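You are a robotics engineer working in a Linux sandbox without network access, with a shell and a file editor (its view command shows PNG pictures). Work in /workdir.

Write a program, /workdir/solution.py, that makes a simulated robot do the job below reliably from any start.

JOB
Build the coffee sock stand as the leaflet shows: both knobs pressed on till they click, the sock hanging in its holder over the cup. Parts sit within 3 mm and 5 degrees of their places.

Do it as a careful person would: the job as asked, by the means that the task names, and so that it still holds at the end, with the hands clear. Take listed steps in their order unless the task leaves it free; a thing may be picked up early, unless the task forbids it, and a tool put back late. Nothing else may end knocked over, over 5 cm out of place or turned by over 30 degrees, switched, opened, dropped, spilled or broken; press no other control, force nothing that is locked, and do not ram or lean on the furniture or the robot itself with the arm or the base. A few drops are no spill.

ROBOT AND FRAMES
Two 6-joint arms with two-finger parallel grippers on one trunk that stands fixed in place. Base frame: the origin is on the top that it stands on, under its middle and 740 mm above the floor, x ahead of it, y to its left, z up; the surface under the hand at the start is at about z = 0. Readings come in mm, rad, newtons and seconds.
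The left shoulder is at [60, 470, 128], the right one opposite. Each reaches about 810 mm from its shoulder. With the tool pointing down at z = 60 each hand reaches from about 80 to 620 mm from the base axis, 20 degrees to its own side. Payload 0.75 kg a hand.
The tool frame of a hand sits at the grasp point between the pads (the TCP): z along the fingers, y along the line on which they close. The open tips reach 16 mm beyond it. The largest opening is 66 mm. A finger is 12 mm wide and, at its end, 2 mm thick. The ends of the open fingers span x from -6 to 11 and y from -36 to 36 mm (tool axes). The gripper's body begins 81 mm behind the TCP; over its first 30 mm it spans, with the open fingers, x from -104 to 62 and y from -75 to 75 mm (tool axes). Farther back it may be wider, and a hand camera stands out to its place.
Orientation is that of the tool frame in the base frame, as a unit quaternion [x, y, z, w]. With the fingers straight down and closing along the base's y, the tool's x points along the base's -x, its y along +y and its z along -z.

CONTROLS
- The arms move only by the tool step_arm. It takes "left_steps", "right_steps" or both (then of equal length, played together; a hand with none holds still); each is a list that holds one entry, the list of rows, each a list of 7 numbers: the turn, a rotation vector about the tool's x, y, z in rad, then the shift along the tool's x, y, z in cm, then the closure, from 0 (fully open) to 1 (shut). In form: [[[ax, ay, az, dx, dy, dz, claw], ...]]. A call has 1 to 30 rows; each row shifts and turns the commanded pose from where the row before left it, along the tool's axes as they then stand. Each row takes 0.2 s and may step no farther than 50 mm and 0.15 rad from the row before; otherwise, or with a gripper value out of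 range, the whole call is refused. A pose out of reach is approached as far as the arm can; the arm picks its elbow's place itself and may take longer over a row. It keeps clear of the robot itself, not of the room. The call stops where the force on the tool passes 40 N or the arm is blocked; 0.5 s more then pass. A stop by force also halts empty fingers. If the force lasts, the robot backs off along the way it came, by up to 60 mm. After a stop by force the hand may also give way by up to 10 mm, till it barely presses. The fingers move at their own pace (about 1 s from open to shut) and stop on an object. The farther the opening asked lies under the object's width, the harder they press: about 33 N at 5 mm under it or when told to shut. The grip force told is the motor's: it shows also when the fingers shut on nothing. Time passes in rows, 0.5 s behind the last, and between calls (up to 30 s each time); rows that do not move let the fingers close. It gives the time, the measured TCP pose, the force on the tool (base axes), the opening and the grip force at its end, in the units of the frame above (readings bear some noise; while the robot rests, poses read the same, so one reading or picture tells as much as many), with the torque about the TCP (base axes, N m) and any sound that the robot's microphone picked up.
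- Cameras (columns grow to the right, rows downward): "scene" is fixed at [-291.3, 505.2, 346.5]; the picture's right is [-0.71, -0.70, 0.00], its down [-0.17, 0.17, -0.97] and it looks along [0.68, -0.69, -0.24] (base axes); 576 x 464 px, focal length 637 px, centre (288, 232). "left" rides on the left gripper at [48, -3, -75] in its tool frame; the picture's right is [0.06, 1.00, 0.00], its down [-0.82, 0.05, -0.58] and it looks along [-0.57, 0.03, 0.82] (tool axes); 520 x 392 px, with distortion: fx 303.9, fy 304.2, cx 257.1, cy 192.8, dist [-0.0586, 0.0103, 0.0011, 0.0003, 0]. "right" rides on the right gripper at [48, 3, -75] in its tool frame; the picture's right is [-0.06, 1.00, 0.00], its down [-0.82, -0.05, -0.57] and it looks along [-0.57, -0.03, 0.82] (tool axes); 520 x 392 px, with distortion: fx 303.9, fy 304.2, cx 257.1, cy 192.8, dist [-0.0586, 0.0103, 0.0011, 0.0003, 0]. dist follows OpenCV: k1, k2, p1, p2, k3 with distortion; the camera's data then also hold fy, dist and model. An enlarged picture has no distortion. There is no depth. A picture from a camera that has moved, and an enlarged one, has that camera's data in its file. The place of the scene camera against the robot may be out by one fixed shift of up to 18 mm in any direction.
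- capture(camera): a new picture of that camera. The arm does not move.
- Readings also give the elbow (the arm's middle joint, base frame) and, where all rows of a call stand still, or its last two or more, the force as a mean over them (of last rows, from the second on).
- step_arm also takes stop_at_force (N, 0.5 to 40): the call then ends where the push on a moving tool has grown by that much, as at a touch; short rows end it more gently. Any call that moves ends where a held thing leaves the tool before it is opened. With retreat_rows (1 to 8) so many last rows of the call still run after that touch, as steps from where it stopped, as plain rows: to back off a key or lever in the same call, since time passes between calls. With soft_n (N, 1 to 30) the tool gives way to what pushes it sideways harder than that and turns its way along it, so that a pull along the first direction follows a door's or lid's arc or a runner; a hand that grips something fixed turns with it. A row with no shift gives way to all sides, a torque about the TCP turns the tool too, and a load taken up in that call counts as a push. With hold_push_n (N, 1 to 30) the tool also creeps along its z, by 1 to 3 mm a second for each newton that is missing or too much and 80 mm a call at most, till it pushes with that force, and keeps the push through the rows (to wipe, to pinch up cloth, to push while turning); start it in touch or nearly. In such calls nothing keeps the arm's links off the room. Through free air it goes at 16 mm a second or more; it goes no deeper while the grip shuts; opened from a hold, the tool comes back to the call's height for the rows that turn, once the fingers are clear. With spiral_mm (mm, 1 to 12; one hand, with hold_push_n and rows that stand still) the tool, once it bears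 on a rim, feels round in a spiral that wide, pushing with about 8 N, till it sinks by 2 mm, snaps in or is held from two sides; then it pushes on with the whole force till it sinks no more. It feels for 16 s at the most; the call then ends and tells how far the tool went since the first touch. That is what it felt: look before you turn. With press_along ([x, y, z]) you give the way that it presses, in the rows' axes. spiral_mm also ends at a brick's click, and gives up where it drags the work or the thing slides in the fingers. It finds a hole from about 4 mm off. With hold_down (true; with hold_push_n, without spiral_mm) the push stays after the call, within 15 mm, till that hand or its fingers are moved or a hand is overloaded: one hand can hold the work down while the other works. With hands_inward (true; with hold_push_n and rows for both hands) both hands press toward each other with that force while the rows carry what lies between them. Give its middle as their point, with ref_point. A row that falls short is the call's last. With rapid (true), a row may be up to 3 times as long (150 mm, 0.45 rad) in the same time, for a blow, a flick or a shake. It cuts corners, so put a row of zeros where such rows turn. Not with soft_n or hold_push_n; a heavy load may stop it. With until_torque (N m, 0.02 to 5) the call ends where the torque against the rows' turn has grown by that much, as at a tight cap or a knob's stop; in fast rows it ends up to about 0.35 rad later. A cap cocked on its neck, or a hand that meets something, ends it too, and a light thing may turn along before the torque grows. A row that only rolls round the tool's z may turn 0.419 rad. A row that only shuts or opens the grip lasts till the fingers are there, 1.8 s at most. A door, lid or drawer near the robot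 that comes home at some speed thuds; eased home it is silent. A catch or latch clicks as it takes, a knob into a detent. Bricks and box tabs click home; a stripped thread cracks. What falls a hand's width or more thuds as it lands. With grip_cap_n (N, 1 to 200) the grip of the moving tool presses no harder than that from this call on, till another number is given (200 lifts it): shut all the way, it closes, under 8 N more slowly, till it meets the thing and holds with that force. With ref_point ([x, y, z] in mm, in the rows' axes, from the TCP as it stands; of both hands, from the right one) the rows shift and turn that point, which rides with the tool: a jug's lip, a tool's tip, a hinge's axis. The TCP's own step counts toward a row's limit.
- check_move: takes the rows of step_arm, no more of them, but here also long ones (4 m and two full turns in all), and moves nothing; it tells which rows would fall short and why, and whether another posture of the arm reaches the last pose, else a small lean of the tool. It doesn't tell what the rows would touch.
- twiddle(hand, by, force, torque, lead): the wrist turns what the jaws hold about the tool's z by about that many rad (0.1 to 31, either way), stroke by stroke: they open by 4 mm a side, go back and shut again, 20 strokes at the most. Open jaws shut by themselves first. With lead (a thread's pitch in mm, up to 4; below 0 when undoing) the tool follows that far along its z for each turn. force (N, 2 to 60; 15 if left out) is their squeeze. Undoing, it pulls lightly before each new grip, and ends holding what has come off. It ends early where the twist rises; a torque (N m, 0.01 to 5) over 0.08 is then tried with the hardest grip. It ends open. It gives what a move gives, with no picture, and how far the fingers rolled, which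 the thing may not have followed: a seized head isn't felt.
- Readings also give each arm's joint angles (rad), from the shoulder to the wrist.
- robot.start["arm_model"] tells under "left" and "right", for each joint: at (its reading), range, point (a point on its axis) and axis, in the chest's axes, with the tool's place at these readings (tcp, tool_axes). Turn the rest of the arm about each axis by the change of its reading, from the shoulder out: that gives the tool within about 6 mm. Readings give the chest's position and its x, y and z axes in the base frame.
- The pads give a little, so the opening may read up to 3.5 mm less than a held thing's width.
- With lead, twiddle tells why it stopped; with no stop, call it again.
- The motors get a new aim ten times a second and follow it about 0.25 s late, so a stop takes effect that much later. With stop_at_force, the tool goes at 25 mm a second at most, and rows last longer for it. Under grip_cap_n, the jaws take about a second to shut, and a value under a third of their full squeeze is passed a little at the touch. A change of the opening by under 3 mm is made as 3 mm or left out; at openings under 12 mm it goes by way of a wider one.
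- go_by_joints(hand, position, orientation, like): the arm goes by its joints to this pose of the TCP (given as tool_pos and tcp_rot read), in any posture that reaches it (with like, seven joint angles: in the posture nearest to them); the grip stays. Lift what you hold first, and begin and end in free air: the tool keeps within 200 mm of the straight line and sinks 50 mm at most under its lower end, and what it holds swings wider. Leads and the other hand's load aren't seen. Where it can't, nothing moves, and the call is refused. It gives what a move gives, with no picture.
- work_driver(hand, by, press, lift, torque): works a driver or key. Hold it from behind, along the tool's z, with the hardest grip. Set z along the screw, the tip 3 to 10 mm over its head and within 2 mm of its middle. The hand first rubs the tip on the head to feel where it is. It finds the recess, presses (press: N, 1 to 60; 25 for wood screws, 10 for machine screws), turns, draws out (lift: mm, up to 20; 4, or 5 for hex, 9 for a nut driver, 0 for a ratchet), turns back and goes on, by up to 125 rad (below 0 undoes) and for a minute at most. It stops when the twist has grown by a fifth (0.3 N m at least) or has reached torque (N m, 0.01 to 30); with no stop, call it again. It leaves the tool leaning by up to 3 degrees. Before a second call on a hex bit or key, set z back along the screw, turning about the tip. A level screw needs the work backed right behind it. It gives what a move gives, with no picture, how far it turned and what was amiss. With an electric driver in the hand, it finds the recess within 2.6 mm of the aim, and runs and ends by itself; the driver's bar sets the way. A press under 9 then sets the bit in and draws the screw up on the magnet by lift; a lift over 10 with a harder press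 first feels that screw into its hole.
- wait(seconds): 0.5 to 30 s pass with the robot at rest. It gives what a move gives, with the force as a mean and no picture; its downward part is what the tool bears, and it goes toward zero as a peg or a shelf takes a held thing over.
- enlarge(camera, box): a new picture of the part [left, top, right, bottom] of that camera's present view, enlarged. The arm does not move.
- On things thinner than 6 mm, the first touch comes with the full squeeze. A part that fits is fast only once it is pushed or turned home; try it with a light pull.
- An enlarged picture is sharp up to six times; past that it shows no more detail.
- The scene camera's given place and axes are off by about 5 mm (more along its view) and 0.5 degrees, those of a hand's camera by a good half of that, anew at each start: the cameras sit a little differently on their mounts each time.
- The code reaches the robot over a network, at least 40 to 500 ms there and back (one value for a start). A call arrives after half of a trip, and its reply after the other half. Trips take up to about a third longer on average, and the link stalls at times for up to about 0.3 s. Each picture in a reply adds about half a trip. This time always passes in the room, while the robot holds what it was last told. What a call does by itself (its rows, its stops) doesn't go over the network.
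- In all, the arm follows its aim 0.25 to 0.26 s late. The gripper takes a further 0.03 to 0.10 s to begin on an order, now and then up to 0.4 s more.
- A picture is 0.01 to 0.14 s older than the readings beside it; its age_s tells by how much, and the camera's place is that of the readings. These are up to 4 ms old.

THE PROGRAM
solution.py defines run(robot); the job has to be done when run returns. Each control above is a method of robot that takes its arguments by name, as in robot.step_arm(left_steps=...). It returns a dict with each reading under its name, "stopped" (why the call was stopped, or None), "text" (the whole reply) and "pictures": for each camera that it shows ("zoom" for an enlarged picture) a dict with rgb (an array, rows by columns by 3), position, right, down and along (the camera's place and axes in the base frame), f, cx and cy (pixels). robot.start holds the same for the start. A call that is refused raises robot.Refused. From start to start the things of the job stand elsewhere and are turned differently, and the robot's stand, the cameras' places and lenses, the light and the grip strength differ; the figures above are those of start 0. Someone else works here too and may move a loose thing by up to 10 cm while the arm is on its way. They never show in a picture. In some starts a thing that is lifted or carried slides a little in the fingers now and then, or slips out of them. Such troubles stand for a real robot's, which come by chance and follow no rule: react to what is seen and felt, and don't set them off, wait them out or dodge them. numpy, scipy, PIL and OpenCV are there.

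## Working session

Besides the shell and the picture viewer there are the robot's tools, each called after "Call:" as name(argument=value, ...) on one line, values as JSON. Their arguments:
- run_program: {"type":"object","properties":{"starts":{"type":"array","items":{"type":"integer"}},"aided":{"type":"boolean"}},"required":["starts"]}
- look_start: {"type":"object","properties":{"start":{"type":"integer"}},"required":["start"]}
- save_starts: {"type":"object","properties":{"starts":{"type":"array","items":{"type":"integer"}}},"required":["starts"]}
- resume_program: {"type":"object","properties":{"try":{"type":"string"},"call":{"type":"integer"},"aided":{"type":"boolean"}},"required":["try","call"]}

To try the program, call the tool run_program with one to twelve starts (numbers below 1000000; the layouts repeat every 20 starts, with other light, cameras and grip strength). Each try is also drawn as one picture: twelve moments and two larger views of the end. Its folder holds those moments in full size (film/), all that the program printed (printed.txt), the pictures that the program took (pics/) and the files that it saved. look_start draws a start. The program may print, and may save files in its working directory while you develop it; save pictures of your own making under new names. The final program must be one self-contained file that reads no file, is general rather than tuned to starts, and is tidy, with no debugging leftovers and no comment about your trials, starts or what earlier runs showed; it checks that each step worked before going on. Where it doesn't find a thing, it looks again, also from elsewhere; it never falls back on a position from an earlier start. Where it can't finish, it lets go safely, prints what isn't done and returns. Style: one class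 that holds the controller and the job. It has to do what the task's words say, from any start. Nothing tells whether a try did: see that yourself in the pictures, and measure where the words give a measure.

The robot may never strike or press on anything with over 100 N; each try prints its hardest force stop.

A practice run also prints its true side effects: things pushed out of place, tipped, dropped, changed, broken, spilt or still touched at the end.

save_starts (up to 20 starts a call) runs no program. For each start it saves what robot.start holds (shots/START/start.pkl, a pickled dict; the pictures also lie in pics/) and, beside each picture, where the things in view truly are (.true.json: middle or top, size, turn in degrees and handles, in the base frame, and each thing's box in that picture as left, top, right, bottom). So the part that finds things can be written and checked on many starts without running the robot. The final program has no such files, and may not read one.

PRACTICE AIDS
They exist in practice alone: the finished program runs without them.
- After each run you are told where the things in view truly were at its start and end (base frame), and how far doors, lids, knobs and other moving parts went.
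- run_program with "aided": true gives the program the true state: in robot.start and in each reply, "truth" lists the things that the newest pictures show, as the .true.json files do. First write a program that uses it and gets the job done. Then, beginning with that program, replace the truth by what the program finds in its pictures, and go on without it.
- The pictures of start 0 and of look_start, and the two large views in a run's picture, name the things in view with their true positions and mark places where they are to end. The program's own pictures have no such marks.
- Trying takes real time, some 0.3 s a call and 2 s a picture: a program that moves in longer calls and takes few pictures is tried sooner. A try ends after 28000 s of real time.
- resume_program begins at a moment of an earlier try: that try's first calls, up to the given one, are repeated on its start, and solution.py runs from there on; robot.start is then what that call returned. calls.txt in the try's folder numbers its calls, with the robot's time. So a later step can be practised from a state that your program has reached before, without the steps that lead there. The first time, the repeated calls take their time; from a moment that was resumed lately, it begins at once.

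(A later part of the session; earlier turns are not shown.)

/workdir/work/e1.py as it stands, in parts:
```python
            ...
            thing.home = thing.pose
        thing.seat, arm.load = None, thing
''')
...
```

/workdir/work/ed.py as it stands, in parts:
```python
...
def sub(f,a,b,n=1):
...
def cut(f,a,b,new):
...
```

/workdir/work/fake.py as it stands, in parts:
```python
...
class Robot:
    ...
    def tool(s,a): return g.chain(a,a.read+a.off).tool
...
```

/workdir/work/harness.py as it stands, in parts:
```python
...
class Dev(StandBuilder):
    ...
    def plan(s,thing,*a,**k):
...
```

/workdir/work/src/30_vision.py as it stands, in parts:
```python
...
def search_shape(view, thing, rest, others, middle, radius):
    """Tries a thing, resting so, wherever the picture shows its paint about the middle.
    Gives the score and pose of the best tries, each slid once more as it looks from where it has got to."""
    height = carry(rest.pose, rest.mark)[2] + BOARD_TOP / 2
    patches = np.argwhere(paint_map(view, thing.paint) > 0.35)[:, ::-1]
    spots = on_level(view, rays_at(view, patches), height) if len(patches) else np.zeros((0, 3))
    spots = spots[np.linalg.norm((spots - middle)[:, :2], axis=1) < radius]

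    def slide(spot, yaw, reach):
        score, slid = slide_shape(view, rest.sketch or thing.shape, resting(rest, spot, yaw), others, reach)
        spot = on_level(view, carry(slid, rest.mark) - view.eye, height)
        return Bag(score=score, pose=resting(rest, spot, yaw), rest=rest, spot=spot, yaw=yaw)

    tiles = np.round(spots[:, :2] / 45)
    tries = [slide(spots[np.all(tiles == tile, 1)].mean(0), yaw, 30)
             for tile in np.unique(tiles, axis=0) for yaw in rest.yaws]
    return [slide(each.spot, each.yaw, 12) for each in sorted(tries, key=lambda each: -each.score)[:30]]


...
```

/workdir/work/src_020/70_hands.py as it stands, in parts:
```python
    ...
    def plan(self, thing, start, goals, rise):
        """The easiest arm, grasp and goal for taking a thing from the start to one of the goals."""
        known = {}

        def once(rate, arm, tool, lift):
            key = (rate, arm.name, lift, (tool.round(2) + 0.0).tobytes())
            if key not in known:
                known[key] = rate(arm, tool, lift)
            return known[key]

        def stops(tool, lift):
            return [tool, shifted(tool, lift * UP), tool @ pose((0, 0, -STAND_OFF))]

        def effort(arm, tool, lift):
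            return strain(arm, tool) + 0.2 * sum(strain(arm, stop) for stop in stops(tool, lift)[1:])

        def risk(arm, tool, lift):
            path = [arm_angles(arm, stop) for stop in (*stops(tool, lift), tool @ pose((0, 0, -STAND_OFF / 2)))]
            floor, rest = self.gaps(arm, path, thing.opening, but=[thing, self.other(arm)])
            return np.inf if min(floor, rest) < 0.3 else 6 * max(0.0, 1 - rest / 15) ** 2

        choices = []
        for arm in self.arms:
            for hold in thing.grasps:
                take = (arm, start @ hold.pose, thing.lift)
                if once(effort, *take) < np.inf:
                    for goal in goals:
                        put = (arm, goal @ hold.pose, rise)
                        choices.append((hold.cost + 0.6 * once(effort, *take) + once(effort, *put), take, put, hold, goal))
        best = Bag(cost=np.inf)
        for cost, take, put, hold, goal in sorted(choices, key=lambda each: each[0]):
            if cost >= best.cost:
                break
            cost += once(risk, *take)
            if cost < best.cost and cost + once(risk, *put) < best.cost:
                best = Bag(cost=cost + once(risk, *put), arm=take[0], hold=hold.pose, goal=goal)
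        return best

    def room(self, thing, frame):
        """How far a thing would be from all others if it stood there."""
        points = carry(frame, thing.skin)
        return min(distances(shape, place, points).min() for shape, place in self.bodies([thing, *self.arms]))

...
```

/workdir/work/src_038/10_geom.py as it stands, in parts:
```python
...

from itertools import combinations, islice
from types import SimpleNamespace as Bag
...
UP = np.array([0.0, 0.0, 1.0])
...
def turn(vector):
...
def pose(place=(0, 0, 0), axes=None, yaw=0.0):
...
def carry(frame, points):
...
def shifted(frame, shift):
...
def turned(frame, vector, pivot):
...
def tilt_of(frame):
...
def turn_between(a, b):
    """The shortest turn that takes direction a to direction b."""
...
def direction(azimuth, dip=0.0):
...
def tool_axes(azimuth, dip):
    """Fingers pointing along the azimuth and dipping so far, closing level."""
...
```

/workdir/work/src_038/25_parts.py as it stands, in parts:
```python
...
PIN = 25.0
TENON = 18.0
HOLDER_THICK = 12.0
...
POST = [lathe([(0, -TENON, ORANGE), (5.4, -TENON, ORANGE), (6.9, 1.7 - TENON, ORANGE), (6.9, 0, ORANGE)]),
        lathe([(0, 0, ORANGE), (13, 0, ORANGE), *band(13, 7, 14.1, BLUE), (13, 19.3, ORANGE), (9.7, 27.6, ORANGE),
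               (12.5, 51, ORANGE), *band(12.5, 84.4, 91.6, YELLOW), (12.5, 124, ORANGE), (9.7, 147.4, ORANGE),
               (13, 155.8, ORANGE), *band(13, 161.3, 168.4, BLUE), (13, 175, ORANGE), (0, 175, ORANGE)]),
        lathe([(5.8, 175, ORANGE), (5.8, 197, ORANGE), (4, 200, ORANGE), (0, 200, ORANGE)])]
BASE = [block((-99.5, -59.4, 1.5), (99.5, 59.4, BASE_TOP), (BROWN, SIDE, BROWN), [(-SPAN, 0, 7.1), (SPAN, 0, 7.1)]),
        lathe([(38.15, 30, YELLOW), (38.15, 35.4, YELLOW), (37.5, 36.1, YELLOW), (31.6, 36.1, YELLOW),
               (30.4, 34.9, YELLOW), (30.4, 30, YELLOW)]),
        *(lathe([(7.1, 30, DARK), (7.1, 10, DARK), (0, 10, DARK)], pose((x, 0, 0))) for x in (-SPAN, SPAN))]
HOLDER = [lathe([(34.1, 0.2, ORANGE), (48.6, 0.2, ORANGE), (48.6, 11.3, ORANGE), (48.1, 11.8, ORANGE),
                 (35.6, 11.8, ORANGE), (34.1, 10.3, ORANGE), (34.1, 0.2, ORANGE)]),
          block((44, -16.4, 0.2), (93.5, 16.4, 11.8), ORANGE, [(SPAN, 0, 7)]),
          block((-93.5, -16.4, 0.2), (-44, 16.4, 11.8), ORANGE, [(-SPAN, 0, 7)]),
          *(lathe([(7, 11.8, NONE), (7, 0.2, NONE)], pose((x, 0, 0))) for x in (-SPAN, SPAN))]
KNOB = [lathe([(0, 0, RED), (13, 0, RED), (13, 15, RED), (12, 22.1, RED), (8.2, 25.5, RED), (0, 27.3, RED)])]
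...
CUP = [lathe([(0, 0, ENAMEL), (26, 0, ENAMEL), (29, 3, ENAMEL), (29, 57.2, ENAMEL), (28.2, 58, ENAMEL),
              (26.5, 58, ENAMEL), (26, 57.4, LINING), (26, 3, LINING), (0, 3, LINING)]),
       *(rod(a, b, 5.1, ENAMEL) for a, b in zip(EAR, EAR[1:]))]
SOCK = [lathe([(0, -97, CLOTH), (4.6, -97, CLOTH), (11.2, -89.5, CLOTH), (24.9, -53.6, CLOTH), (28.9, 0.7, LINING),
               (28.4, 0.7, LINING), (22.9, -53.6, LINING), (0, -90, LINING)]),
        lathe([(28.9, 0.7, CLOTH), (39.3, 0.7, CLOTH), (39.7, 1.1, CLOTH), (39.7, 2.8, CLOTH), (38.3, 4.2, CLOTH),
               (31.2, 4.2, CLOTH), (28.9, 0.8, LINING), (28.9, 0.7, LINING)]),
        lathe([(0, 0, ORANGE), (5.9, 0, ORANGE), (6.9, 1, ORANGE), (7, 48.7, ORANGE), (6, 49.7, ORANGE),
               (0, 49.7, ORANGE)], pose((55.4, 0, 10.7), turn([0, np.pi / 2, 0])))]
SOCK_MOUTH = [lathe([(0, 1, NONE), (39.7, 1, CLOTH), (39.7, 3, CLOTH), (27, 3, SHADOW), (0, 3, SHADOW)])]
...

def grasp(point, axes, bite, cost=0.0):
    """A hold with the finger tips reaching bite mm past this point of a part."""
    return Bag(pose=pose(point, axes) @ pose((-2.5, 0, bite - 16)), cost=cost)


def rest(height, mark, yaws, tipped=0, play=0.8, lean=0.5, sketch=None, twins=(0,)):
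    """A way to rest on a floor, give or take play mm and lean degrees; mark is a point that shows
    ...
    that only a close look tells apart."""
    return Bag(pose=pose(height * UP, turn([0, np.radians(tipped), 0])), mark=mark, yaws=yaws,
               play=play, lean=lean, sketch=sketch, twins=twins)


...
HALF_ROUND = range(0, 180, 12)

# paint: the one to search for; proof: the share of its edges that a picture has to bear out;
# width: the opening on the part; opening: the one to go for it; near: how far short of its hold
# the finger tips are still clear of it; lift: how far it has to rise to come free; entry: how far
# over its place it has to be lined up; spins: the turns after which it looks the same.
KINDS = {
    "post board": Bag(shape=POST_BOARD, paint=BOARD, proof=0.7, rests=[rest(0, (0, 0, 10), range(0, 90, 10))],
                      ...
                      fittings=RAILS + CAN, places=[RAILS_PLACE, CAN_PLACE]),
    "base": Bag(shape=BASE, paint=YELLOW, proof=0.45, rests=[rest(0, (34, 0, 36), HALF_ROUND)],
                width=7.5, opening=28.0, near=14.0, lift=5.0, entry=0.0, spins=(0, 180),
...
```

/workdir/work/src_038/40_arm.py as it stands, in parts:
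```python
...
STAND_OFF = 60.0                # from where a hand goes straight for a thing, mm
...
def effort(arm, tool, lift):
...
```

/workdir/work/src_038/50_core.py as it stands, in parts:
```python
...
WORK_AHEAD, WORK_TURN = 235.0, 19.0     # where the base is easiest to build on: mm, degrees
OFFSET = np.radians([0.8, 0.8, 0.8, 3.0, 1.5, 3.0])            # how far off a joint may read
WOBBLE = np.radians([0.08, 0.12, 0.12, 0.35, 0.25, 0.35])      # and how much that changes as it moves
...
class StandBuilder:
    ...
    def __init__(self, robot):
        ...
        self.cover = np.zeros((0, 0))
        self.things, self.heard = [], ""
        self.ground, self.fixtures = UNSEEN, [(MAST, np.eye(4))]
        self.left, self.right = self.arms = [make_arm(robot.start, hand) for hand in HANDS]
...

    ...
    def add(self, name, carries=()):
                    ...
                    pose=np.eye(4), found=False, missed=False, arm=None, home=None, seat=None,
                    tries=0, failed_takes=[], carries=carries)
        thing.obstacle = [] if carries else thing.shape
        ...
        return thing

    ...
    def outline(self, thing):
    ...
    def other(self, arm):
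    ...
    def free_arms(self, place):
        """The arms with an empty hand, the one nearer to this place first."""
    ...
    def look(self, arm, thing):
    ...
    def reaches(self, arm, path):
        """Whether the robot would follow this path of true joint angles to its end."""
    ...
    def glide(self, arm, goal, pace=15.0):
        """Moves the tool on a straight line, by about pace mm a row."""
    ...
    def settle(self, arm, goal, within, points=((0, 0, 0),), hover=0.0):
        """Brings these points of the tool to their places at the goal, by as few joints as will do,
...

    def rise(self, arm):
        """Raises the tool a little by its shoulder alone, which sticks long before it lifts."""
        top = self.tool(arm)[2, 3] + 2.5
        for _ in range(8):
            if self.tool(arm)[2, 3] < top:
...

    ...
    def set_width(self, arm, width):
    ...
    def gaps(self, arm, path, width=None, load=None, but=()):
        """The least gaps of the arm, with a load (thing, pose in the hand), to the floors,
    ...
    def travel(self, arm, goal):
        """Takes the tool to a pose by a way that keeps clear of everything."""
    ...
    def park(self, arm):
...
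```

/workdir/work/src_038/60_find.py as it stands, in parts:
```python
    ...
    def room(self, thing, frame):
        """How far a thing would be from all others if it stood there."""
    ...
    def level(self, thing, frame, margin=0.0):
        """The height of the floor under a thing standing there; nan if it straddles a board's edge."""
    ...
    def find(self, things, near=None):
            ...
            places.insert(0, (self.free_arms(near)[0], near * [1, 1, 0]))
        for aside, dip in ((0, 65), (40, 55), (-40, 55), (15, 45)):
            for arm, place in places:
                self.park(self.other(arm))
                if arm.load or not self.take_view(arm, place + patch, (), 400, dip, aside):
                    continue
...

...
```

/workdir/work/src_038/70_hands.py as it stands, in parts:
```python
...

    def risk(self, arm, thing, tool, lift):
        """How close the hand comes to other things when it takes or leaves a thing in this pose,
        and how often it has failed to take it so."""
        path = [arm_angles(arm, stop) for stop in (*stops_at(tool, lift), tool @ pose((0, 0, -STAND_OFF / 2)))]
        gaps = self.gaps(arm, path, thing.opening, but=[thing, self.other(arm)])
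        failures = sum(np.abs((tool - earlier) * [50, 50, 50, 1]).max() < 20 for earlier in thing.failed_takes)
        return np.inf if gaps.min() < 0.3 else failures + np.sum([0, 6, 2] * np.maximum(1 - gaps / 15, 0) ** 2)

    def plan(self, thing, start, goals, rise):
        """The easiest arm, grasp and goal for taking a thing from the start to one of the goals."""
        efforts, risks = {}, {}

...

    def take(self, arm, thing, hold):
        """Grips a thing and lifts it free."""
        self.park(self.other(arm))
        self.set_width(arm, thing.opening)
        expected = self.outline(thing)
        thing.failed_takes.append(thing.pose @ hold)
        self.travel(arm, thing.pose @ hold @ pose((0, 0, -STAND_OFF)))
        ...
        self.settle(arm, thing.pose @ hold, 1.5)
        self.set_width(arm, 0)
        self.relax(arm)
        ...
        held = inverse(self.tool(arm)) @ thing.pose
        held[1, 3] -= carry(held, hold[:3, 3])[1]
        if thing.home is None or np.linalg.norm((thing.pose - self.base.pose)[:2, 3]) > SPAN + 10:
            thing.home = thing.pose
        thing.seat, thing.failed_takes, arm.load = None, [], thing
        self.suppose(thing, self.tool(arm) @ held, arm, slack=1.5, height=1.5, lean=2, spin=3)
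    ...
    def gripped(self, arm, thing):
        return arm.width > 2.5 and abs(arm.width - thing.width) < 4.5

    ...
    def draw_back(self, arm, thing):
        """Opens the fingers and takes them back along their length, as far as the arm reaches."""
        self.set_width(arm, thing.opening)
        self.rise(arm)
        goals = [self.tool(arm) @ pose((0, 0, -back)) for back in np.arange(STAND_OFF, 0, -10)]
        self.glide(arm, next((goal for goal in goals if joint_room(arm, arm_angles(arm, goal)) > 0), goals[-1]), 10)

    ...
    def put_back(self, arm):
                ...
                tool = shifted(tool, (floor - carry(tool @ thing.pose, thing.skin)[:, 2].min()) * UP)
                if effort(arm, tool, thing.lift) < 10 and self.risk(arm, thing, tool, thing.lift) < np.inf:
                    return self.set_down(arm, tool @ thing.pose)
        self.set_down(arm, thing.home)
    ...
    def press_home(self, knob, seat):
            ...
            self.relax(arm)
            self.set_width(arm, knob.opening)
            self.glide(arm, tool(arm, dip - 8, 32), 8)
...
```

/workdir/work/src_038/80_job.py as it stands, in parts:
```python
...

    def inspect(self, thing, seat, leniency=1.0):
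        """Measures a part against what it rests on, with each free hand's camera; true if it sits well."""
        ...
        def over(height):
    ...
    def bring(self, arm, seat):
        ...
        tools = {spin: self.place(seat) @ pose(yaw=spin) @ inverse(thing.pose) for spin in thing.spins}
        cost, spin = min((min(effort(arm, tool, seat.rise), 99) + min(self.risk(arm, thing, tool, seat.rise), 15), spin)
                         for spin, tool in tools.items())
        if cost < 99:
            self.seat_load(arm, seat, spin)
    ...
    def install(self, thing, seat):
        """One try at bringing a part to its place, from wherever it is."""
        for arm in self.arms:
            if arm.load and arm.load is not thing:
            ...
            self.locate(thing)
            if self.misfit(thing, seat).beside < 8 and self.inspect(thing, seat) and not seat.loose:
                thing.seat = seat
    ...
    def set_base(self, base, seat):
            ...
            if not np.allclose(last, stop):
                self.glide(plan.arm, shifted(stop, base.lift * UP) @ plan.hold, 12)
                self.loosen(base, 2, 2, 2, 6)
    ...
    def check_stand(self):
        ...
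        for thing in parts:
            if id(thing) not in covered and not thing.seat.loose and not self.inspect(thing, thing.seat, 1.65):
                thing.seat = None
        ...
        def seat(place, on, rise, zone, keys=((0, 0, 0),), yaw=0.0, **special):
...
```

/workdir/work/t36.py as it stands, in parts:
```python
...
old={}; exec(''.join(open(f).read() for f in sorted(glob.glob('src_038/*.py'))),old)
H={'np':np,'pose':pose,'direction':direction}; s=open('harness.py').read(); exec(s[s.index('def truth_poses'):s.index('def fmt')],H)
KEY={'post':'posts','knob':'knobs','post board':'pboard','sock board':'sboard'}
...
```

```bash
cd /workdir/work; python - <<'E'
from ed import *
sub(V,'''    return [slide(each.spot, each.yaw, 12) for each in sorted(tries, key=lambda each: -each.score)[:30]]
''','''    tries.sort(key=lambda each: -each.score)
    return [slide(each.spot, each.yaw, 12) for each in tries[:30]] + tries[30:]
''')
sub(V,"Gives the score and pose of the best tries, each slid once more as it looks from where it has got to.","Gives the score and pose of each try; the best are slid twice, for a shape looks different as it moves.")
# --- parts: jaws belong to the grasp
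sub(K,'''def grasp(point, axes, bite, cost=0.0):
    """A hold with the finger tips reaching bite mm past this point of a part."""
    return Bag(pose=pose(point, axes) @ pose((-2.5, 0, bite - 16)), cost=cost)
''','''def grasps(width, opening, near, holds, tipped=False):
    """Holds on a part where it is so wide; each is a point, the tool's axes, how far the finger tips
    reach past the point, and a cost. The fingers go for it with that opening, and are clear of it
    till near mm short of the hold. With tipped, they are only for a part that has tipped over."""
    return [Bag(pose=pose(point, axes) @ pose((-2.5, 0, bite - 16)), cost=cost,
                width=width, opening=opening, near=near, tipped=tipped) for point, axes, bite, cost in holds]
''')
sub(K,'def rest(height, mark, yaws, tipped=0, play','def rest(height, mark, yaws, tipped=0, rolled=0, play')
sub(K,'turn([0, np.radians(tipped), 0])), mark=mark','turn([0, np.radians(tipped), 0])) @ pose(yaw=rolled), mark=mark')
cut(K,'# paint: the one to search for','KINDS = {','''# paint: the one to search for; proof: the share of its edges that a picture has to bear out;
# lift: how far it has to rise to come free; entry: how far over its place it has to be lined up;
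# spins: the turns after which it looks the same.
''')
cut(K,'    "base": Bag(',None,'''    "base": Bag(shape=BASE, paint=YELLOW, proof=0.45, lift=5.0, entry=0.0, spins=(0, 180),
                rests=[rest(0, (34, 0, 36), HALF_ROUND)],
                grasps=grasps(7.5, 28, 14, [(34.3 * direction(a) + 33 * UP, tool_axes(a + side, 90), 2.5, 0)
                                            for a in AROUND for side in (-90, 90)])),
    "post": Bag(shape=POST, paint=YELLOW, proof=0.5, lift=43.0, entry=TENON, spins=AROUND,
                rests=[rest(20, (0, 0, 88), [0], lean=1),
                       rest(18, (0, 0, 88), range(0, 180, 6), tipped=90, play=10, lean=8, twins=(0, 180))],
                grasps=grasps(26, 50, 22, [(165 * UP, tool_axes(a, dip), 9, abs(dip - 55) / 30)
                                           for a in AROUND for dip in (70, 55, 40, 25)])),
    "cup": Bag(shape=CUP, paint=ENAMEL, proof=0.5, lift=35.0, entry=6.0, spins=(0,), handle=CUP[1:],
               rests=[rest(0, (0, 0, 45), [0], sketch=CUP[:1]),
                      *(rest(29, (0, 0, 29), range(0, 360, 20), 90, rolled, play=4, lean=8, twins=(0, 180))
                        for rolled in (-66, 66))],
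               grasps=[*grasps(4.8, 16, 26, [(27.5 * direction(a) + 56 * UP, tool_axes(a + side, dip), 11, dip < 50)
                                             for a in range(30, 331, 10) for side in (-90, 90)
                                             for dip in (48, 55, 70, 90)]),
                       *grasps(57, 66, 28, [(34 * UP, tool_axes(a, dip), 4, 1 + abs(abs(a) - 78) / 20)
                                            for a in (-90, -78, -66, 66, 78, 90) for dip in (0, 15, 25, 35, 45, 55)],
                               tipped=True)]),
    "holder": Bag(shape=HOLDER, paint=ORANGE, proof=0.54, lift=30.0, entry=PIN, spins=(0, 180),
                  rests=[rest(7, (55, 0, 12), HALF_ROUND, play=4), rest(9, (55, 0, 12), [], play=7, lean=6)],
                  grasps=grasps(14.5, 34, 22, [
                      (41.4 * direction(a + half) + 6 * UP, tool_axes(a + side, dip), bite, (7 - bite) / 2)
                      for a in (38, 55, 72, 90, 108, 125, 142) for half in (0, 180) for side in (-90, 90)
                      for dip in (105, 90, 75, 60, 45) for bite in (7, 2)])),
    "knob": Bag(shape=KNOB, paint=RED, proof=0.58, lift=30.0, entry=PIN - HOLDER_THICK, spins=AROUND,
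                rests=[rest(0, (0, 0, 18), [0]), rest(13, (0, 0, 13), [0, 90], tipped=90, twins=range(0, 360, 30))],
                grasps=grasps(26, 44, 25, [(11 * UP, tool_axes(a, dip), 4, abs(dip - 60) / 40)
                                           for a in AROUND for dip in (90, 75, 60, 45, 30)])),
    "sock": Bag(shape=SOCK, paint=CLOTH, proof=0.47, lift=125.0, entry=2.0, spins=(0,), handle=SOCK[2:],
                rests=[rest(100, (0, 0, 3), [0], play=2, lean=2, sketch=SOCK_MOUTH)],
                grasps=grasps(12.5, 36, 22, [
                    ((69, 0, 11.2), turn([np.radians(roll), 0, 0]) @ tool_axes(a, dip), 9, abs(roll) / 60)
                    for a in (0, 180) for dip in (50, 65, 80, 95, 110) for roll in range(-45, 46, 15)])),
}


''')
# --- core
sub(C,'tries=0, failed_takes=[], carries=carries)','hold=None, takes=[], tries=0, carries=carries)')
sub(C,'''        self.things, self.heard = [], ""
''','''        self.things, self.heard, self.random = [], "", np.random.default_rng(0)
''')
sub(C,'''    def rise(self, arm):
        """Raises the tool a little by its shoulder alone, which sticks long before it lifts."""
        top = self.tool(arm)[2, 3] + 2.5
        for _ in range(8):''','''    def rise(self, arm, height):
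        """Raises the tool by its shoulder alone, which sticks long before it lifts."""
        top = self.tool(arm)[2, 3] + height
        for _ in range(10):''')
# --- find
sub(F,'''        for aside, dip in ((0, 65), (40, 55), (-40, 55), (15, 45)):
            for arm, place in places:
                self.park(self.other(arm))
''','''        for aside, dip, scatter in ((0, 65, 0), (40, 55, 50), (-40, 55, 80), (15, 45, 80)):
            for arm, middle in places:
                place = middle + scatter * self.random.uniform(-1, 1, 3) * [1, 1, 0]
                self.park(self.other(arm))
''')
# --- hands
sub(H,'''    def risk(self, arm, thing, tool, lift):
        """How close the hand comes to other things when it takes or leaves a thing in this pose,
        and how often it has failed to take it so."""''','''    def risk(self, arm, thing, tool, lift, opening):
        """How close the hand comes to other things when it takes or leaves a thing in this pose,
        and how often that has been tried in vain."""''')
sub(H,'self.gaps(arm, path, thing.opening,','self.gaps(arm, path, opening,')
sub(H,'for earlier in thing.failed_takes)','for earlier in thing.takes)')
cut(H,'        efforts, risks = {}, {}','    def take(self','''        known = {}

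        def rate(arm, tool, lift, opening=0):
            key = (arm.name, lift, opening, (tool.round(2) + 0.0).tobytes())
            if key not in known:
                known[key] = self.risk(arm, thing, tool, lift, opening) if opening else effort(arm, tool, lift)
            return known[key]

        choices = []
        for arm in self.free_arms(start[:3, 3]):
            for hold in thing.grasps:
                take = (arm, start @ hold.pose, thing.lift)
                if (not hold.tipped or tilt_of(start) > 45) and rate(*take) < np.inf:
                    for goal in goals:
                        put = (arm, goal @ hold.pose, rise)
                        choices.append((hold.cost + 0.6 * rate(*take) + rate(*put), take, put, hold, goal))
        best = Bag(cost=np.inf)
        for cost, take, put, hold, goal in sorted(choices, key=lambda each: each[0]):
            for end in (take, put):
                cost += rate(*end, hold.opening) if cost < best.cost else 0
            if cost < best.cost:
                best = Bag(cost=cost, arm=take[0], hold=hold, goal=goal)
        return best

    def stop_over(self, thing, goals, rise):
        """The best plan for setting a thing down turned, or stood up again if it has a foot,
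        so that the next grasp takes it to a goal."""
        best, middle, stances = Bag(total=np.inf), self.outline(thing).mean(0), [thing.pose]
        if tilt_of(thing.pose) > 45 and thing.rests[0].pose[2, 3] == 0:
            stances.append(turned(thing.pose, turn_between(thing.pose[:3, 2], UP), middle))
        for shift in ((0, 0, 0), *(far * direction(a) for far in (30, 70) for a in range(0, 360, 90))):
            if best.total < (4 if np.linalg.norm(shift) < 50 else 12):
                break
            for stance, spin in product(stances, range(0, 360, 30)):
                via = shifted(turned(stance, np.radians(spin) * UP, middle), shift)
                drop = carry(via, thing.skin)[:, 2].min() - self.level(thing, via, 5)
                if not np.isnan(drop) and self.room(thing, via := shifted(via, -drop * UP)) > 12:
                    first = self.plan(thing, thing.pose, [via], thing.lift)
                    if first.cost < best.total:
                        first.total = first.cost + self.plan(thing, via, goals, rise).cost
                        best = min(best, first, key=lambda each: each.total)
        return best

''')
cut(H,'        self.set_width(arm, thing.opening)\n        expected','        self.set_width(arm, 0)','''        self.set_width(arm, hold.opening)
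        expected, thing.hold = self.outline(thing), hold
        thing.takes.append(short(0))
        self.travel(arm, short(STAND_OFF))
        thing.missed = not self.look(arm, thing)
        if thing.missed or np.abs(self.outline(thing) - expected).max() > 20:
            raise RuntimeError(f"the {thing.name} is no longer where it was")
        self.glide(arm, short(hold.near + 3))
        if not self.look(arm, thing):
            self.draw_back(arm, thing)
            raise RuntimeError(f"the {thing.name} is no longer where it was")
        self.settle(arm, short(hold.near), 2.0)
        self.glide(arm, short(2), 5)
        self.settle(arm, short(0), 1.5)
''')
sub(H,'''        """Grips a thing and lifts it free."""
''','''        """Grips a thing and lifts it free."""
        def short(by):
            return thing.pose @ hold.pose @ pose((0, 0, -by))

''')
sub(H,'carry(held, hold[:3, 3])[1]','carry(held, hold.pose[:3, 3])[1]')
sub(H,'thing.seat, thing.failed_takes, arm.load = None, [], thing','thing.seat, arm.load = None, thing')
sub(H,'abs(arm.width - thing.width)','abs(arm.width - thing.hold.width)')
sub(H,'''        """Opens the fingers and takes them back along their length, as far as the arm reaches."""
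        self.set_width(arm, thing.opening)
        self.rise(arm)
''','''        """Opens the fingers and takes them back along their length, as far as the arm reaches.
        Out of the cup they first go straight up, for its wall curves round behind them."""
        self.set_width(arm, thing.hold.opening)
        self.rise(arm, 12 if thing is self.cup else 2.5)
''')
sub(H,'''                if effort(arm, tool, thing.lift) < 10 and self.risk(arm, thing, tool, thing.lift) < np.inf:
''','''                if (effort(arm, tool, thing.lift) < 10
                        and self.risk(arm, thing, tool, thing.lift, thing.hold.opening) < np.inf):
''')
sub(H,'self.set_width(arm, knob.opening)','self.set_width(arm, knob.grasps[0].opening)')
sub(J,'@ plan.hold, 12)','@ plan.hold.pose, 12)')
sub(J,'''        cost, spin = min((min(effort(arm, tool, seat.rise), 99) + min(self.risk(arm, thing, tool, seat.rise), 15), spin)
''','''        cost, spin = min((min(effort(arm, tool, seat.rise), 99)
                          + min(self.risk(arm, thing, tool, seat.rise, thing.hold.opening), 15), spin)
''')
sub(J,'''        """One try at bringing a part to its place, from wherever it is."""
''','''        """One try at bringing a part to its place, from wherever it is. A part with play is to sit
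        well in the middle; only after many tries will the edge of what is allowed do."""
        leniency = 1.0 if seat.snug else np.interp(thing.tries, (4, 10), (1.0, ALLOWED))
''')
sub(J,'self.inspect(thing, seat) and not seat.loose','self.inspect(thing, seat, leniency) and not seat.loose')
sub(J,'thing.seat, 1.65)','thing.seat, ALLOWED)')
sub(J,'def inspect(self, thing, seat, leniency=1.0):','def inspect(self, thing, seat, leniency):')
sub(C,'OFFSET = np','ALLOWED = 1.65                          # how many times the misfit aimed at is 3 mm and 5 degrees\nOFFSET = np')
sub('src/10_geom.py','combinations, islice','combinations, islice, product')
sub('harness.py','@p.hold','@p.hold.pose',0)
E
python unused.py; awk 'length>120 {print FILENAME": "FNR": "length}' src/*.py; cat fake.py
```

```text
[('run', 1957), ('__init__', 891), ('_', 673)]
"""offline stand-in: python fake.py LAYOUT [event ...]  (runs /workdir/solution.py in /tmp/fk<LAYOUT>)"""
import os,sys,pickle,json,glob,numpy as np,cv2
n=int(sys.argv[1]); EV=sys.argv[2:]
os.makedirs(f'/tmp/fk{n}',exist_ok=True); os.chdir(f'/tmp/fk{n}'); os.system('rm -f *')
G={'__name__':'sol'}; exec(compile(open('/workdir/solution.py').read(),'/workdir/solution.py','exec'),G)
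from types import SimpleNamespace as Bag
g=Bag(**G)
exec(open('/workdir/work/dev.py').read().split('def truth_poses')[1].join(['def truth_poses','']),dict(G,json=json),L:={})
def truth():
    th={}
    for cam in ['scene','left','right']:
        for t in json.load(open(f'/workdir/shots/{n%20}/pics/000_{cam}.true.json'))['things']: th[(t['name'],tuple(t.get('centre',[0])))]=t
    return list(th.values())
def col(p):
    r,b,lo,hi=g.TINTS[p][:4]; m=(lo+hi)/2; gg=m-(r+b)/3
    return np.exp([gg+r,gg,gg+b])-12
COL=np.array([col(p) for p in range(17)]); COL[0]=(95,62,38); COL[g.GREY]=(38,33,30); COL[g.LINING]=(70,60,50)
class Robot:
    class Refused(Exception): pass
    def __init__(s):
        s.start=pickle.load(open(f'/workdir/shots/{n%20}/start.pkl','rb')); s.start['truth']=truth(); T=L['truth_poses'](s.start['truth'])
        s.rng=np.random.default_rng(n); s.t=0; s.calls=0; s.heard=None
        mk=lambda name,f: Bag(name=name,kind=g.KINDS[name],shape=g.KINDS[name].shape,pose=f,arm=None)
        s.things=[mk('base',T['base']),*[mk('post',p) for p in T['posts']],*[mk('knob',p) for p in T['knobs']],mk('cup',T['cup']),mk('holder',T['holder']),mk('sock',T['sock'])]
        s.fixed=[(g.POST_BOARD+g.SOCKETS,T['pboard']),(g.SOCK_BOARD+g.RAILS+g.CAN,T['sboard'])]
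        s.arms={h:g.make_arm(s.start,h) for h in g.HANDS}
        for h,a in s.arms.items():
            a.read=a.zero+a.sense*np.array(s.start[h+'_joint angles'])[g.JOINTS]; a.off=s.rng.normal(0,0.7*g.OFFSET); a.width=66.; a.cmd=g.chain(a,a.read).tool; a.lens=s.start['pictures'][h]; a.load=None
            a.mount=g.inverse(g.pose(s.start[h+'_tool_pos'],g.Rotation.from_quat(s.start[h+'_tcp_rot']).as_matrix()))@g.camera_pose(a.lens); a.side=np.zeros(6)
        s.start['pictures']={h:{**a.lens,'rgb':s.render(a,a.lens)['rgb']} for h,a in s.arms.items()}
    def tool(s,a): return g.chain(a,a.read+a.off).tool
    def render(s,a,lens):
        v=g.camera_view(lens,s.tool(a)@a.mount); W,H=v.size; px=np.stack(np.meshgrid(np.arange(W),np.arange(H)),-1).astype(float)
        rays=g.rays_at(v,px).reshape(H,W,3); D=np.full((H,W),np.inf); Pn=np.zeros((H,W),int)
        for shape,f in s.fixed+[(t.shape,t.pose) for t in s.things]+[(g.fingers(b.width)+(g.PALM if b is not a else []),s.tool(b)) for b in s.arms.values()]:
            for part in shape:
                if not hasattr(part,'sk'): part.sk=g.skin([part],8)
                q=g.project(v,g.carry(f,part.sk)); lo=np.clip(q.min(0)-8,0,v.size).astype(int); hi=np.clip(q.max(0)+8,0,v.size).astype(int)
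                if (hi<=lo).any(): continue
                sl=(slice(lo[1],hi[1]),slice(lo[0],hi[0])); d,p=g.cast([([part],f)],v.eye,rays[sl].reshape(-1,3)); d=d.reshape(D[sl].shape); m=d<D[sl]
                D[sl][m]=d[m]; Pn[sl][m]=p.reshape(m.shape)[m]
        return {**lens,'rgb':(cv2.GaussianBlur(COL[Pn],(0,0),0.7)+s.rng.normal(0,1.5,(H,W,3))).clip(0,255).astype('uint8')}
    def reply(s,stopped=None,**k):
        s.calls+=1; r=dict(time_s=s.t,stopped=stopped,text='',**k)
        if s.heard: r['heard'],s.heard=s.heard,None
        for h,a in s.arms.items():
            q=np.zeros(7); q[g.JOINTS]=(a.read-a.zero)*a.sense
            r.update({h+'_joint angles':q,h+'_gripper_width':a.width,h+'_contact_force':[0,0,0],h+'_wrist_torque':[0,0,0],h+'_gripper_force':0})
        return r
    def check_move(s,**k): return s.reply()
    def capture(s,camera): a=s.arms[camera]; return s.reply(pictures={camera:s.render(a,a.lens)})
    def enlarge(s,camera,box):
        a=s.arms[camera]; k=520/(box[2]-box[0]); l=a.lens
        return s.reply(pictures={'zoom':s.render(a,dict(rgb=l['rgb'],f=l['f']*k,cx=(l['cx']-box[0])*k,cy=(l['cy']-box[1])*k))})
    def event(s,a):
        for e in list(EV):
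            kind,name,*arg=e.split(':')
            for t in [t for t in s.things if t.name==name]:
                if kind=='move' and not a.load and np.linalg.norm((s.tool(a)-t.pose)[:3,3])<float(arg[2]):
                    t.pose=g.shifted(t.pose,(float(arg[0]),float(arg[1]),0)); EV.remove(e); print('EVENT',e,s.calls); return
                if kind in('drop','slide') and a.load is t and t.pose[2,3]>t.z0+float(arg[0]):
                    EV.remove(e); print('EVENT',e,s.calls)
                    if kind=='slide': t.held=g.pose((0,0,4))@g.pose(axes=g.turn([0,np.radians(float(arg[1])),0]))@t.held; return
                    r=t.kind.rests[int(arg[1])]; p=t.pose[:3,3]*[1,1,0]; on=min(g.distances(sh[:1],f,p[None]+[0,0,5])[0] for sh,f in s.fixed)<0
                    t.pose=g.pose(p+[0,0,10*on],yaw=s.rng.uniform(0,360))@r.pose; a.load=None; a.width=0; return 'the held thing left the tool'
    def step_arm(s,**k):
        (h,rows),=[(key[:-6],v[0]) for key,v in k.items() if key.endswith('_steps')]; a=s.arms[h]; assert len(rows)<=30
        for r in rows:
            assert np.linalg.norm(r[:3])<=0.15 and np.linalg.norm(r[3:6])<=5,r
            a.cmd=a.cmd@g.pose(np.array(r[3:6])*10,g.turn(r[:3])); aim=g.arm_angles(a,a.cmd); old=a.read; a.read=np.clip(a.read,aim-g.FRICTION,aim+g.FRICTION); s.t+=0.2; free=a.read
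            want=66*(1-r[6]); T=s.tool(a)
            if a.load and want>a.width:
                t,a.load=a.load,None; t.pose=g.upright(t.pose) if g.tilt_of(t.pose)<20 else t.pose
                if t.name=='base': t.pose[2,3]=0
            if not a.load and want<1 and a.width>1:
                for t in s.things:
                    d=[np.linalg.norm(g.carry(t.pose@hh.pose,(2.5,0,10))-g.carry(T,(2.5,0,10))) for hh in t.kind.grasps]
                    if min(d)<7: a.load=t; t.held=g.inverse(T)@t.pose; t.z0=t.pose[2,3]; a.width=t.kind.width-0.5; break
            if not a.load:
                a.width=want
                for t in s.things:
                    tip=g.carry(g.inverse(t.pose),g.carry(T,(0,0,16)))
                    if t.name=='knob' and want<15 and np.hypot(*tip[:2])<6 and 0<tip[2]<25:
                        if t.pose[2,3]>218 and np.abs(aim-old).max()>0.03: t.pose[2,3]=217; s.heard='snap'
                        a.read=old
            else:
                t=a.load; new=T@t.held; b=s.things[0].pose; loc=g.carry(g.inverse(b),new[:3,3]); over=abs(loc[0])<100 and abs(loc[1])<30
                floor={'post':30,'cup':30,'holder':205,'knob':220.5,'sock':217}.get(t.name,-9) if over else -9
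                if new[2,3]<floor and new[2,3]<t.pose[2,3]:
                    a.read=old
                else: t.pose=new
            if (why:=s.event(a)): a.cmd=g.chain(a,a.read).tool; return s.reply(why)
        return s.reply()
R=Robot(); G['run'](R); b=R.things[0].pose
print('calls',R.calls,'time',round(R.t),'base',b[:3,3].round(),round(g.yaw_of(b)))
for t in R.things[1:]: o=g.inverse(b)@t.pose; print(' ',t.name,o[:3,3].round(1),round(g.yaw_of(o)),round(g.tilt_of(o),1),end=';')
```

```bash
cd /workdir/work; ls; wc -l src/*.py; cat mk.sh; cat x_all.py; echo; cat x_drop.py
```

```text
calib.py
dev.py
e1.py
ed.py
ev.py
f1.txt
fake.py
fits.pkl
g.png
g2.png
grid.py
harness.py
kin.pkl
lg.sh
list.py
m_left0.png
m_left1.png
m_right0.png
m_right1.png
m_scene0.png
m_scene1.png
meas.py
meas2.py
mg.py
mini.py
mk.sh
mont.py
pg.py
rect0.png
rect1.png
rect2.png
rect3.png
refit.py
res.sh
shapes_par.py
sim.py
sm.sh
src
src_020
src_024
src_026
src_027
src_031
src_036
src_037
src_038
t1.py
t10.py
t11.py
t12.py
t13.py
t14.py
t15.py
t16.py
t17.py
t18.py
t19.py
t2.py
t20.py
t21.py
t22.py
t23.py
t24.py
t25.py
t26.py
t27.py
t28.py
t29.py
t3.py
t30.py
t31.py
t32.py
t33.py
t34.py
t35.py
t36.py
t4.py
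t5.py
t6.py
t7.py
t8.py
t9.py
tr.py
unused.py
v.sh
x_all.py
x_base.py
x_cal.py
x_chk.py
x_drop.py
x_e1.py
x_e2.py
x_e3.py
x_exp.py
x_fric.py
x_grip.py
x_post.py
x_res.py
x_sur.py
x_sur0.py
x_tmp.py
x_tmp2.py
    99 src/10_geom.py
   173 src/20_shapes.py
   142 src/25_parts.py
   301 src/30_vision.py
   150 src/40_arm.py
   414 src/50_core.py
   153 src/60_find.py
   237 src/70_hands.py
   291 src/80_job.py
  1960 total
cd /workdir/work; cat src/*.py harness.py "$@" > ../solution.py; python -c "compile(open('/workdir/solution.py').read(),'s','exec')"
def run(robot):
    s=Dev(robot)
    try: s.build()
    except Exception: P(traceback.format_exc()); print(traceback.format_exc()[-150:])
    s.finish()

# experiment: the harness opens the fingers once on chosen parts, part way through the carry
_take=StandBuilder.take
DROP={}
def take(self,arm,thing,hold):
    if not DROP:
        rng=np.random.default_rng(int(abs(self.robot.start['left_tool_pos'][0]*10+self.robot.start['right_tool_pos'][2]*1000)))
        DROP.update({n:rng.uniform(*RANGE) for n in NAMES}); DROP['x']=None
    DROP['x']=None
    if thing.name in DROP: DROP['x']=[arm,thing,None]
    _take(self,arm,thing,hold)
StandBuilder.take=take
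def step_arm(s,**kw):
    x=DROP.get('x'); key=x and x[0].name+'_steps'; cutat=None
    if x and x[0].load is x[1] and key in kw:
        if x[2] is None: x[2]=DROP.pop(x[1].name); P('WILL DROP',x[1].name,round(x[2])); print('drop',x[1].name,round(x[2]))
        rows=kw[key][0]
        for i,r in enumerate(rows):
            x[2]-=10*np.linalg.norm(r[3:6])
            if x[2]<0: cutat=i; break
        if cutat is not None:
            rows=([list(r) for r in rows]+[[0.]*7]*3)[:min(30,cutat+3)]
            rows=rows[:cutat]+[[*r[:6],float(1-(x[0].width+7)/66)] for r in rows[cutat:]]
            s.r.step_arm(**{key:[rows]}); s.n+=1
            kw={key:[[[0.,0,0,0,0,0,1]]*5]}; DROP['x']=None
    r=s.r.step_arm(**kw); s.n+=1
    if r.get('truth'): s.truth=r['truth']; s.all.append((s.n,r['truth']))
    if cutat is not None:
        a=x[0]; T=chain(a,a.aim).tool
        for q in rows: T=T@pose(np.array(q[3:6])*10,turn(q[:3]))
        # bring the commanded pose to the measured one, as a stop does
        read=a.zero+a.sense*np.array(r[a.name+'_joint angles'])[JOINTS]
        if not r['stopped']: r=s.r.step_arm(**{key:[rows_through([T,chain(a,read).tool],1.0)]}); s.n+=1
        r=dict(r,stopped='the held thing left the tool')
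    return r
Spy.step_arm=step_arm
```

```bash
cd /workdir/work; cat fake.py
```

```text
"""offline stand-in: python fake.py LAYOUT [event ...]  (runs /workdir/solution.py in /tmp/fk<LAYOUT>)"""
import os,sys,pickle,json,glob,numpy as np,cv2
n=int(sys.argv[1]); EV=sys.argv[2:]
os.makedirs(f'/tmp/fk{n}',exist_ok=True); os.chdir(f'/tmp/fk{n}'); os.system('rm -f *')
G={'__name__':'sol'}; exec(compile(open('/workdir/solution.py').read(),'/workdir/solution.py','exec'),G)
from types import SimpleNamespace as Bag
g=Bag(**G)
exec(open('/workdir/work/dev.py').read().split('def truth_poses')[1].join(['def truth_poses','']),dict(G,json=json),L:={})
def truth():
    th={}
    for cam in ['scene','left','right']:
        for t in json.load(open(f'/workdir/shots/{n%20}/pics/000_{cam}.true.json'))['things']: th[(t['name'],tuple(t.get('centre',[0])))]=t
    return list(th.values())
def col(p):
    r,b,lo,hi=g.TINTS[p][:4]; m=(lo+hi)/2; gg=m-(r+b)/3
    return np.exp([gg+r,gg,gg+b])-12
COL=np.array([col(p) for p in range(17)]); COL[0]=(95,62,38); COL[g.GREY]=(38,33,30); COL[g.LINING]=(70,60,50)
class Robot:
    class Refused(Exception): pass
    def __init__(s):
        s.start=pickle.load(open(f'/workdir/shots/{n%20}/start.pkl','rb')); s.start['truth']=truth(); T=L['truth_poses'](s.start['truth'])
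        s.rng=np.random.default_rng(n); s.t=0; s.calls=0; s.heard=None
        mk=lambda name,f: Bag(name=name,kind=g.KINDS[name],shape=g.KINDS[name].shape,pose=f,arm=None)
        s.things=[mk('base',T['base']),*[mk('post',p) for p in T['posts']],*[mk('knob',p) for p in T['knobs']],mk('cup',T['cup']),mk('holder',T['holder']),mk('sock',T['sock'])]
        s.fixed=[(g.POST_BOARD+g.SOCKETS,T['pboard']),(g.SOCK_BOARD+g.RAILS+g.CAN,T['sboard'])]
        s.arms={h:g.make_arm(s.start,h) for h in g.HANDS}
        for h,a in s.arms.items():
            a.read=a.zero+a.sense*np.array(s.start[h+'_joint angles'])[g.JOINTS]; a.off=s.rng.normal(0,0.7*g.OFFSET); a.width=66.; a.cmd=g.chain(a,a.read).tool; a.lens=s.start['pictures'][h]; a.load=None
            a.mount=g.inverse(g.pose(s.start[h+'_tool_pos'],g.Rotation.from_quat(s.start[h+'_tcp_rot']).as_matrix()))@g.camera_pose(a.lens); a.side=np.zeros(6)
        s.start['pictures']={h:{**a.lens,'rgb':s.render(a,a.lens)['rgb']} for h,a in s.arms.items()}
    def tool(s,a): return g.chain(a,a.read+a.off).tool
    def render(s,a,lens):
        v=g.camera_view(lens,s.tool(a)@a.mount); W,H=v.size; px=np.stack(np.meshgrid(np.arange(W),np.arange(H)),-1).astype(float)
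        rays=g.rays_at(v,px).reshape(H,W,3); D=np.full((H,W),np.inf); Pn=np.zeros((H,W),int)
        for shape,f in s.fixed+[(t.shape,t.pose) for t in s.things]+[(g.fingers(b.width)+(g.PALM if b is not a else []),s.tool(b)) for b in s.arms.values()]:
            for part in shape:
                if not hasattr(part,'sk'): part.sk=g.skin([part],8)
                q=g.project(v,g.carry(f,part.sk)); lo=np.clip(q.min(0)-8,0,v.size).astype(int); hi=np.clip(q.max(0)+8,0,v.size).astype(int)
                if (hi<=lo).any(): continue
                sl=(slice(lo[1],hi[1]),slice(lo[0],hi[0])); d,p=g.cast([([part],f)],v.eye,rays[sl].reshape(-1,3)); d=d.reshape(D[sl].shape); m=d<D[sl]
                D[sl][m]=d[m]; Pn[sl][m]=p.reshape(m.shape)[m]
        return {**lens,'rgb':(cv2.GaussianBlur(COL[Pn],(0,0),0.7)+s.rng.normal(0,1.5,(H,W,3))).clip(0,255).astype('uint8')}
    def reply(s,stopped=None,**k):
        s.calls+=1; r=dict(time_s=s.t,stopped=stopped,text='',**k)
        if s.heard: r['heard'],s.heard=s.heard,None
        for h,a in s.arms.items():
            q=np.zeros(7); q[g.JOINTS]=(a.read-a.zero)*a.sense
            r.update({h+'_joint angles':q,h+'_gripper_width':a.width,h+'_contact_force':[0,0,0],h+'_wrist_torque':[0,0,0],h+'_gripper_force':0})
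        return r
    def check_move(s,**k): return s.reply()
    def capture(s,camera): a=s.arms[camera]; return s.reply(pictures={camera:s.render(a,a.lens)})
    def enlarge(s,camera,box):
        a=s.arms[camera]; k=520/(box[2]-box[0]); l=a.lens
        return s.reply(pictures={'zoom':s.render(a,dict(rgb=l['rgb'],f=l['f']*k,cx=(l['cx']-box[0])*k,cy=(l['cy']-box[1])*k))})
    def event(s,a):
        for e in list(EV):
            kind,name,*arg=e.split(':')
            for t in [t for t in s.things if t.name==name]:
                if kind=='move' and not a.load and np.linalg.norm((s.tool(a)-t.pose)[:3,3])<float(arg[2]):
                    t.pose=g.shifted(t.pose,(float(arg[0]),float(arg[1]),0)); EV.remove(e); print('EVENT',e,s.calls); return
                if kind in('drop','slide') and a.load is t and t.pose[2,3]>t.z0+float(arg[0]):
                    EV.remove(e); print('EVENT',e,s.calls)
                    if kind=='slide': t.held=g.pose((0,0,4))@g.pose(axes=g.turn([0,np.radians(float(arg[1])),0]))@t.held; return
                    r=t.kind.rests[int(arg[1])]; p=t.pose[:3,3]*[1,1,0]; on=min(g.distances(sh[:1],f,p[None]+[0,0,5])[0] for sh,f in s.fixed)<0
                    t.pose=g.pose(p+[0,0,10*on],yaw=s.rng.uniform(0,360))@r.pose; a.load=None; a.width=0; return 'the held thing left the tool'
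    def step_arm(s,**k):
        (h,rows),=[(key[:-6],v[0]) for key,v in k.items() if key.endswith('_steps')]; a=s.arms[h]; assert len(rows)<=30
        for r in rows:
            assert np.linalg.norm(r[:3])<=0.15 and np.linalg.norm(r[3:6])<=5,r
            a.cmd=a.cmd@g.pose(np.array(r[3:6])*10,g.turn(r[:3])); aim=g.arm_angles(a,a.cmd); old=a.read; a.read=np.clip(a.read,aim-g.FRICTION,aim+g.FRICTION); s.t+=0.2; free=a.read
            want=66*(1-r[6]); T=s.tool(a)
            if a.load and want>a.width:
                t,a.load=a.load,None; t.pose=g.upright(t.pose) if g.tilt_of(t.pose)<20 else t.pose
                if t.name=='base': t.pose[2,3]=0
            if not a.load and want<1 and a.width>1:
                for t in s.things:
                    d=[np.linalg.norm(g.carry(t.pose@hh.pose,(2.5,0,10))-g.carry(T,(2.5,0,10))) for hh in t.kind.grasps]
                    if min(d)<7: a.load=t; t.held=g.inverse(T)@t.pose; t.z0=t.pose[2,3]; a.width=t.kind.width-0.5; break
            if not a.load:
                a.width=want
                for t in s.things:
                    tip=g.carry(g.inverse(t.pose),g.carry(T,(0,0,16)))
                    if t.name=='knob' and want<15 and np.hypot(*tip[:2])<6 and 0<tip[2]<25:
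                        if t.pose[2,3]>218 and np.abs(aim-old).max()>0.03: t.pose[2,3]=217; s.heard='snap'
                        a.read=old
            else:
                t=a.load; new=T@t.held; b=s.things[0].pose; loc=g.carry(g.inverse(b),new[:3,3]); over=abs(loc[0])<100 and abs(loc[1])<30
                floor={'post':30,'cup':30,'holder':205,'knob':220.5,'sock':217}.get(t.name,-9) if over else -9
                if new[2,3]<floor and new[2,3]<t.pose[2,3]:
                    a.read=old
                else: t.pose=new
            if (why:=s.event(a)): a.cmd=g.chain(a,a.read).tool; return s.reply(why)
        return s.reply()
R=Robot(); G['run'](R); b=R.things[0].pose
print('calls',R.calls,'time',round(R.t),'base',b[:3,3].round(),round(g.yaw_of(b)))
for t in R.things[1:]: o=g.inverse(b)@t.pose; print(' ',t.name,o[:3,3].round(1),round(g.yaw_of(o)),round(g.tilt_of(o),1),end=';')
```

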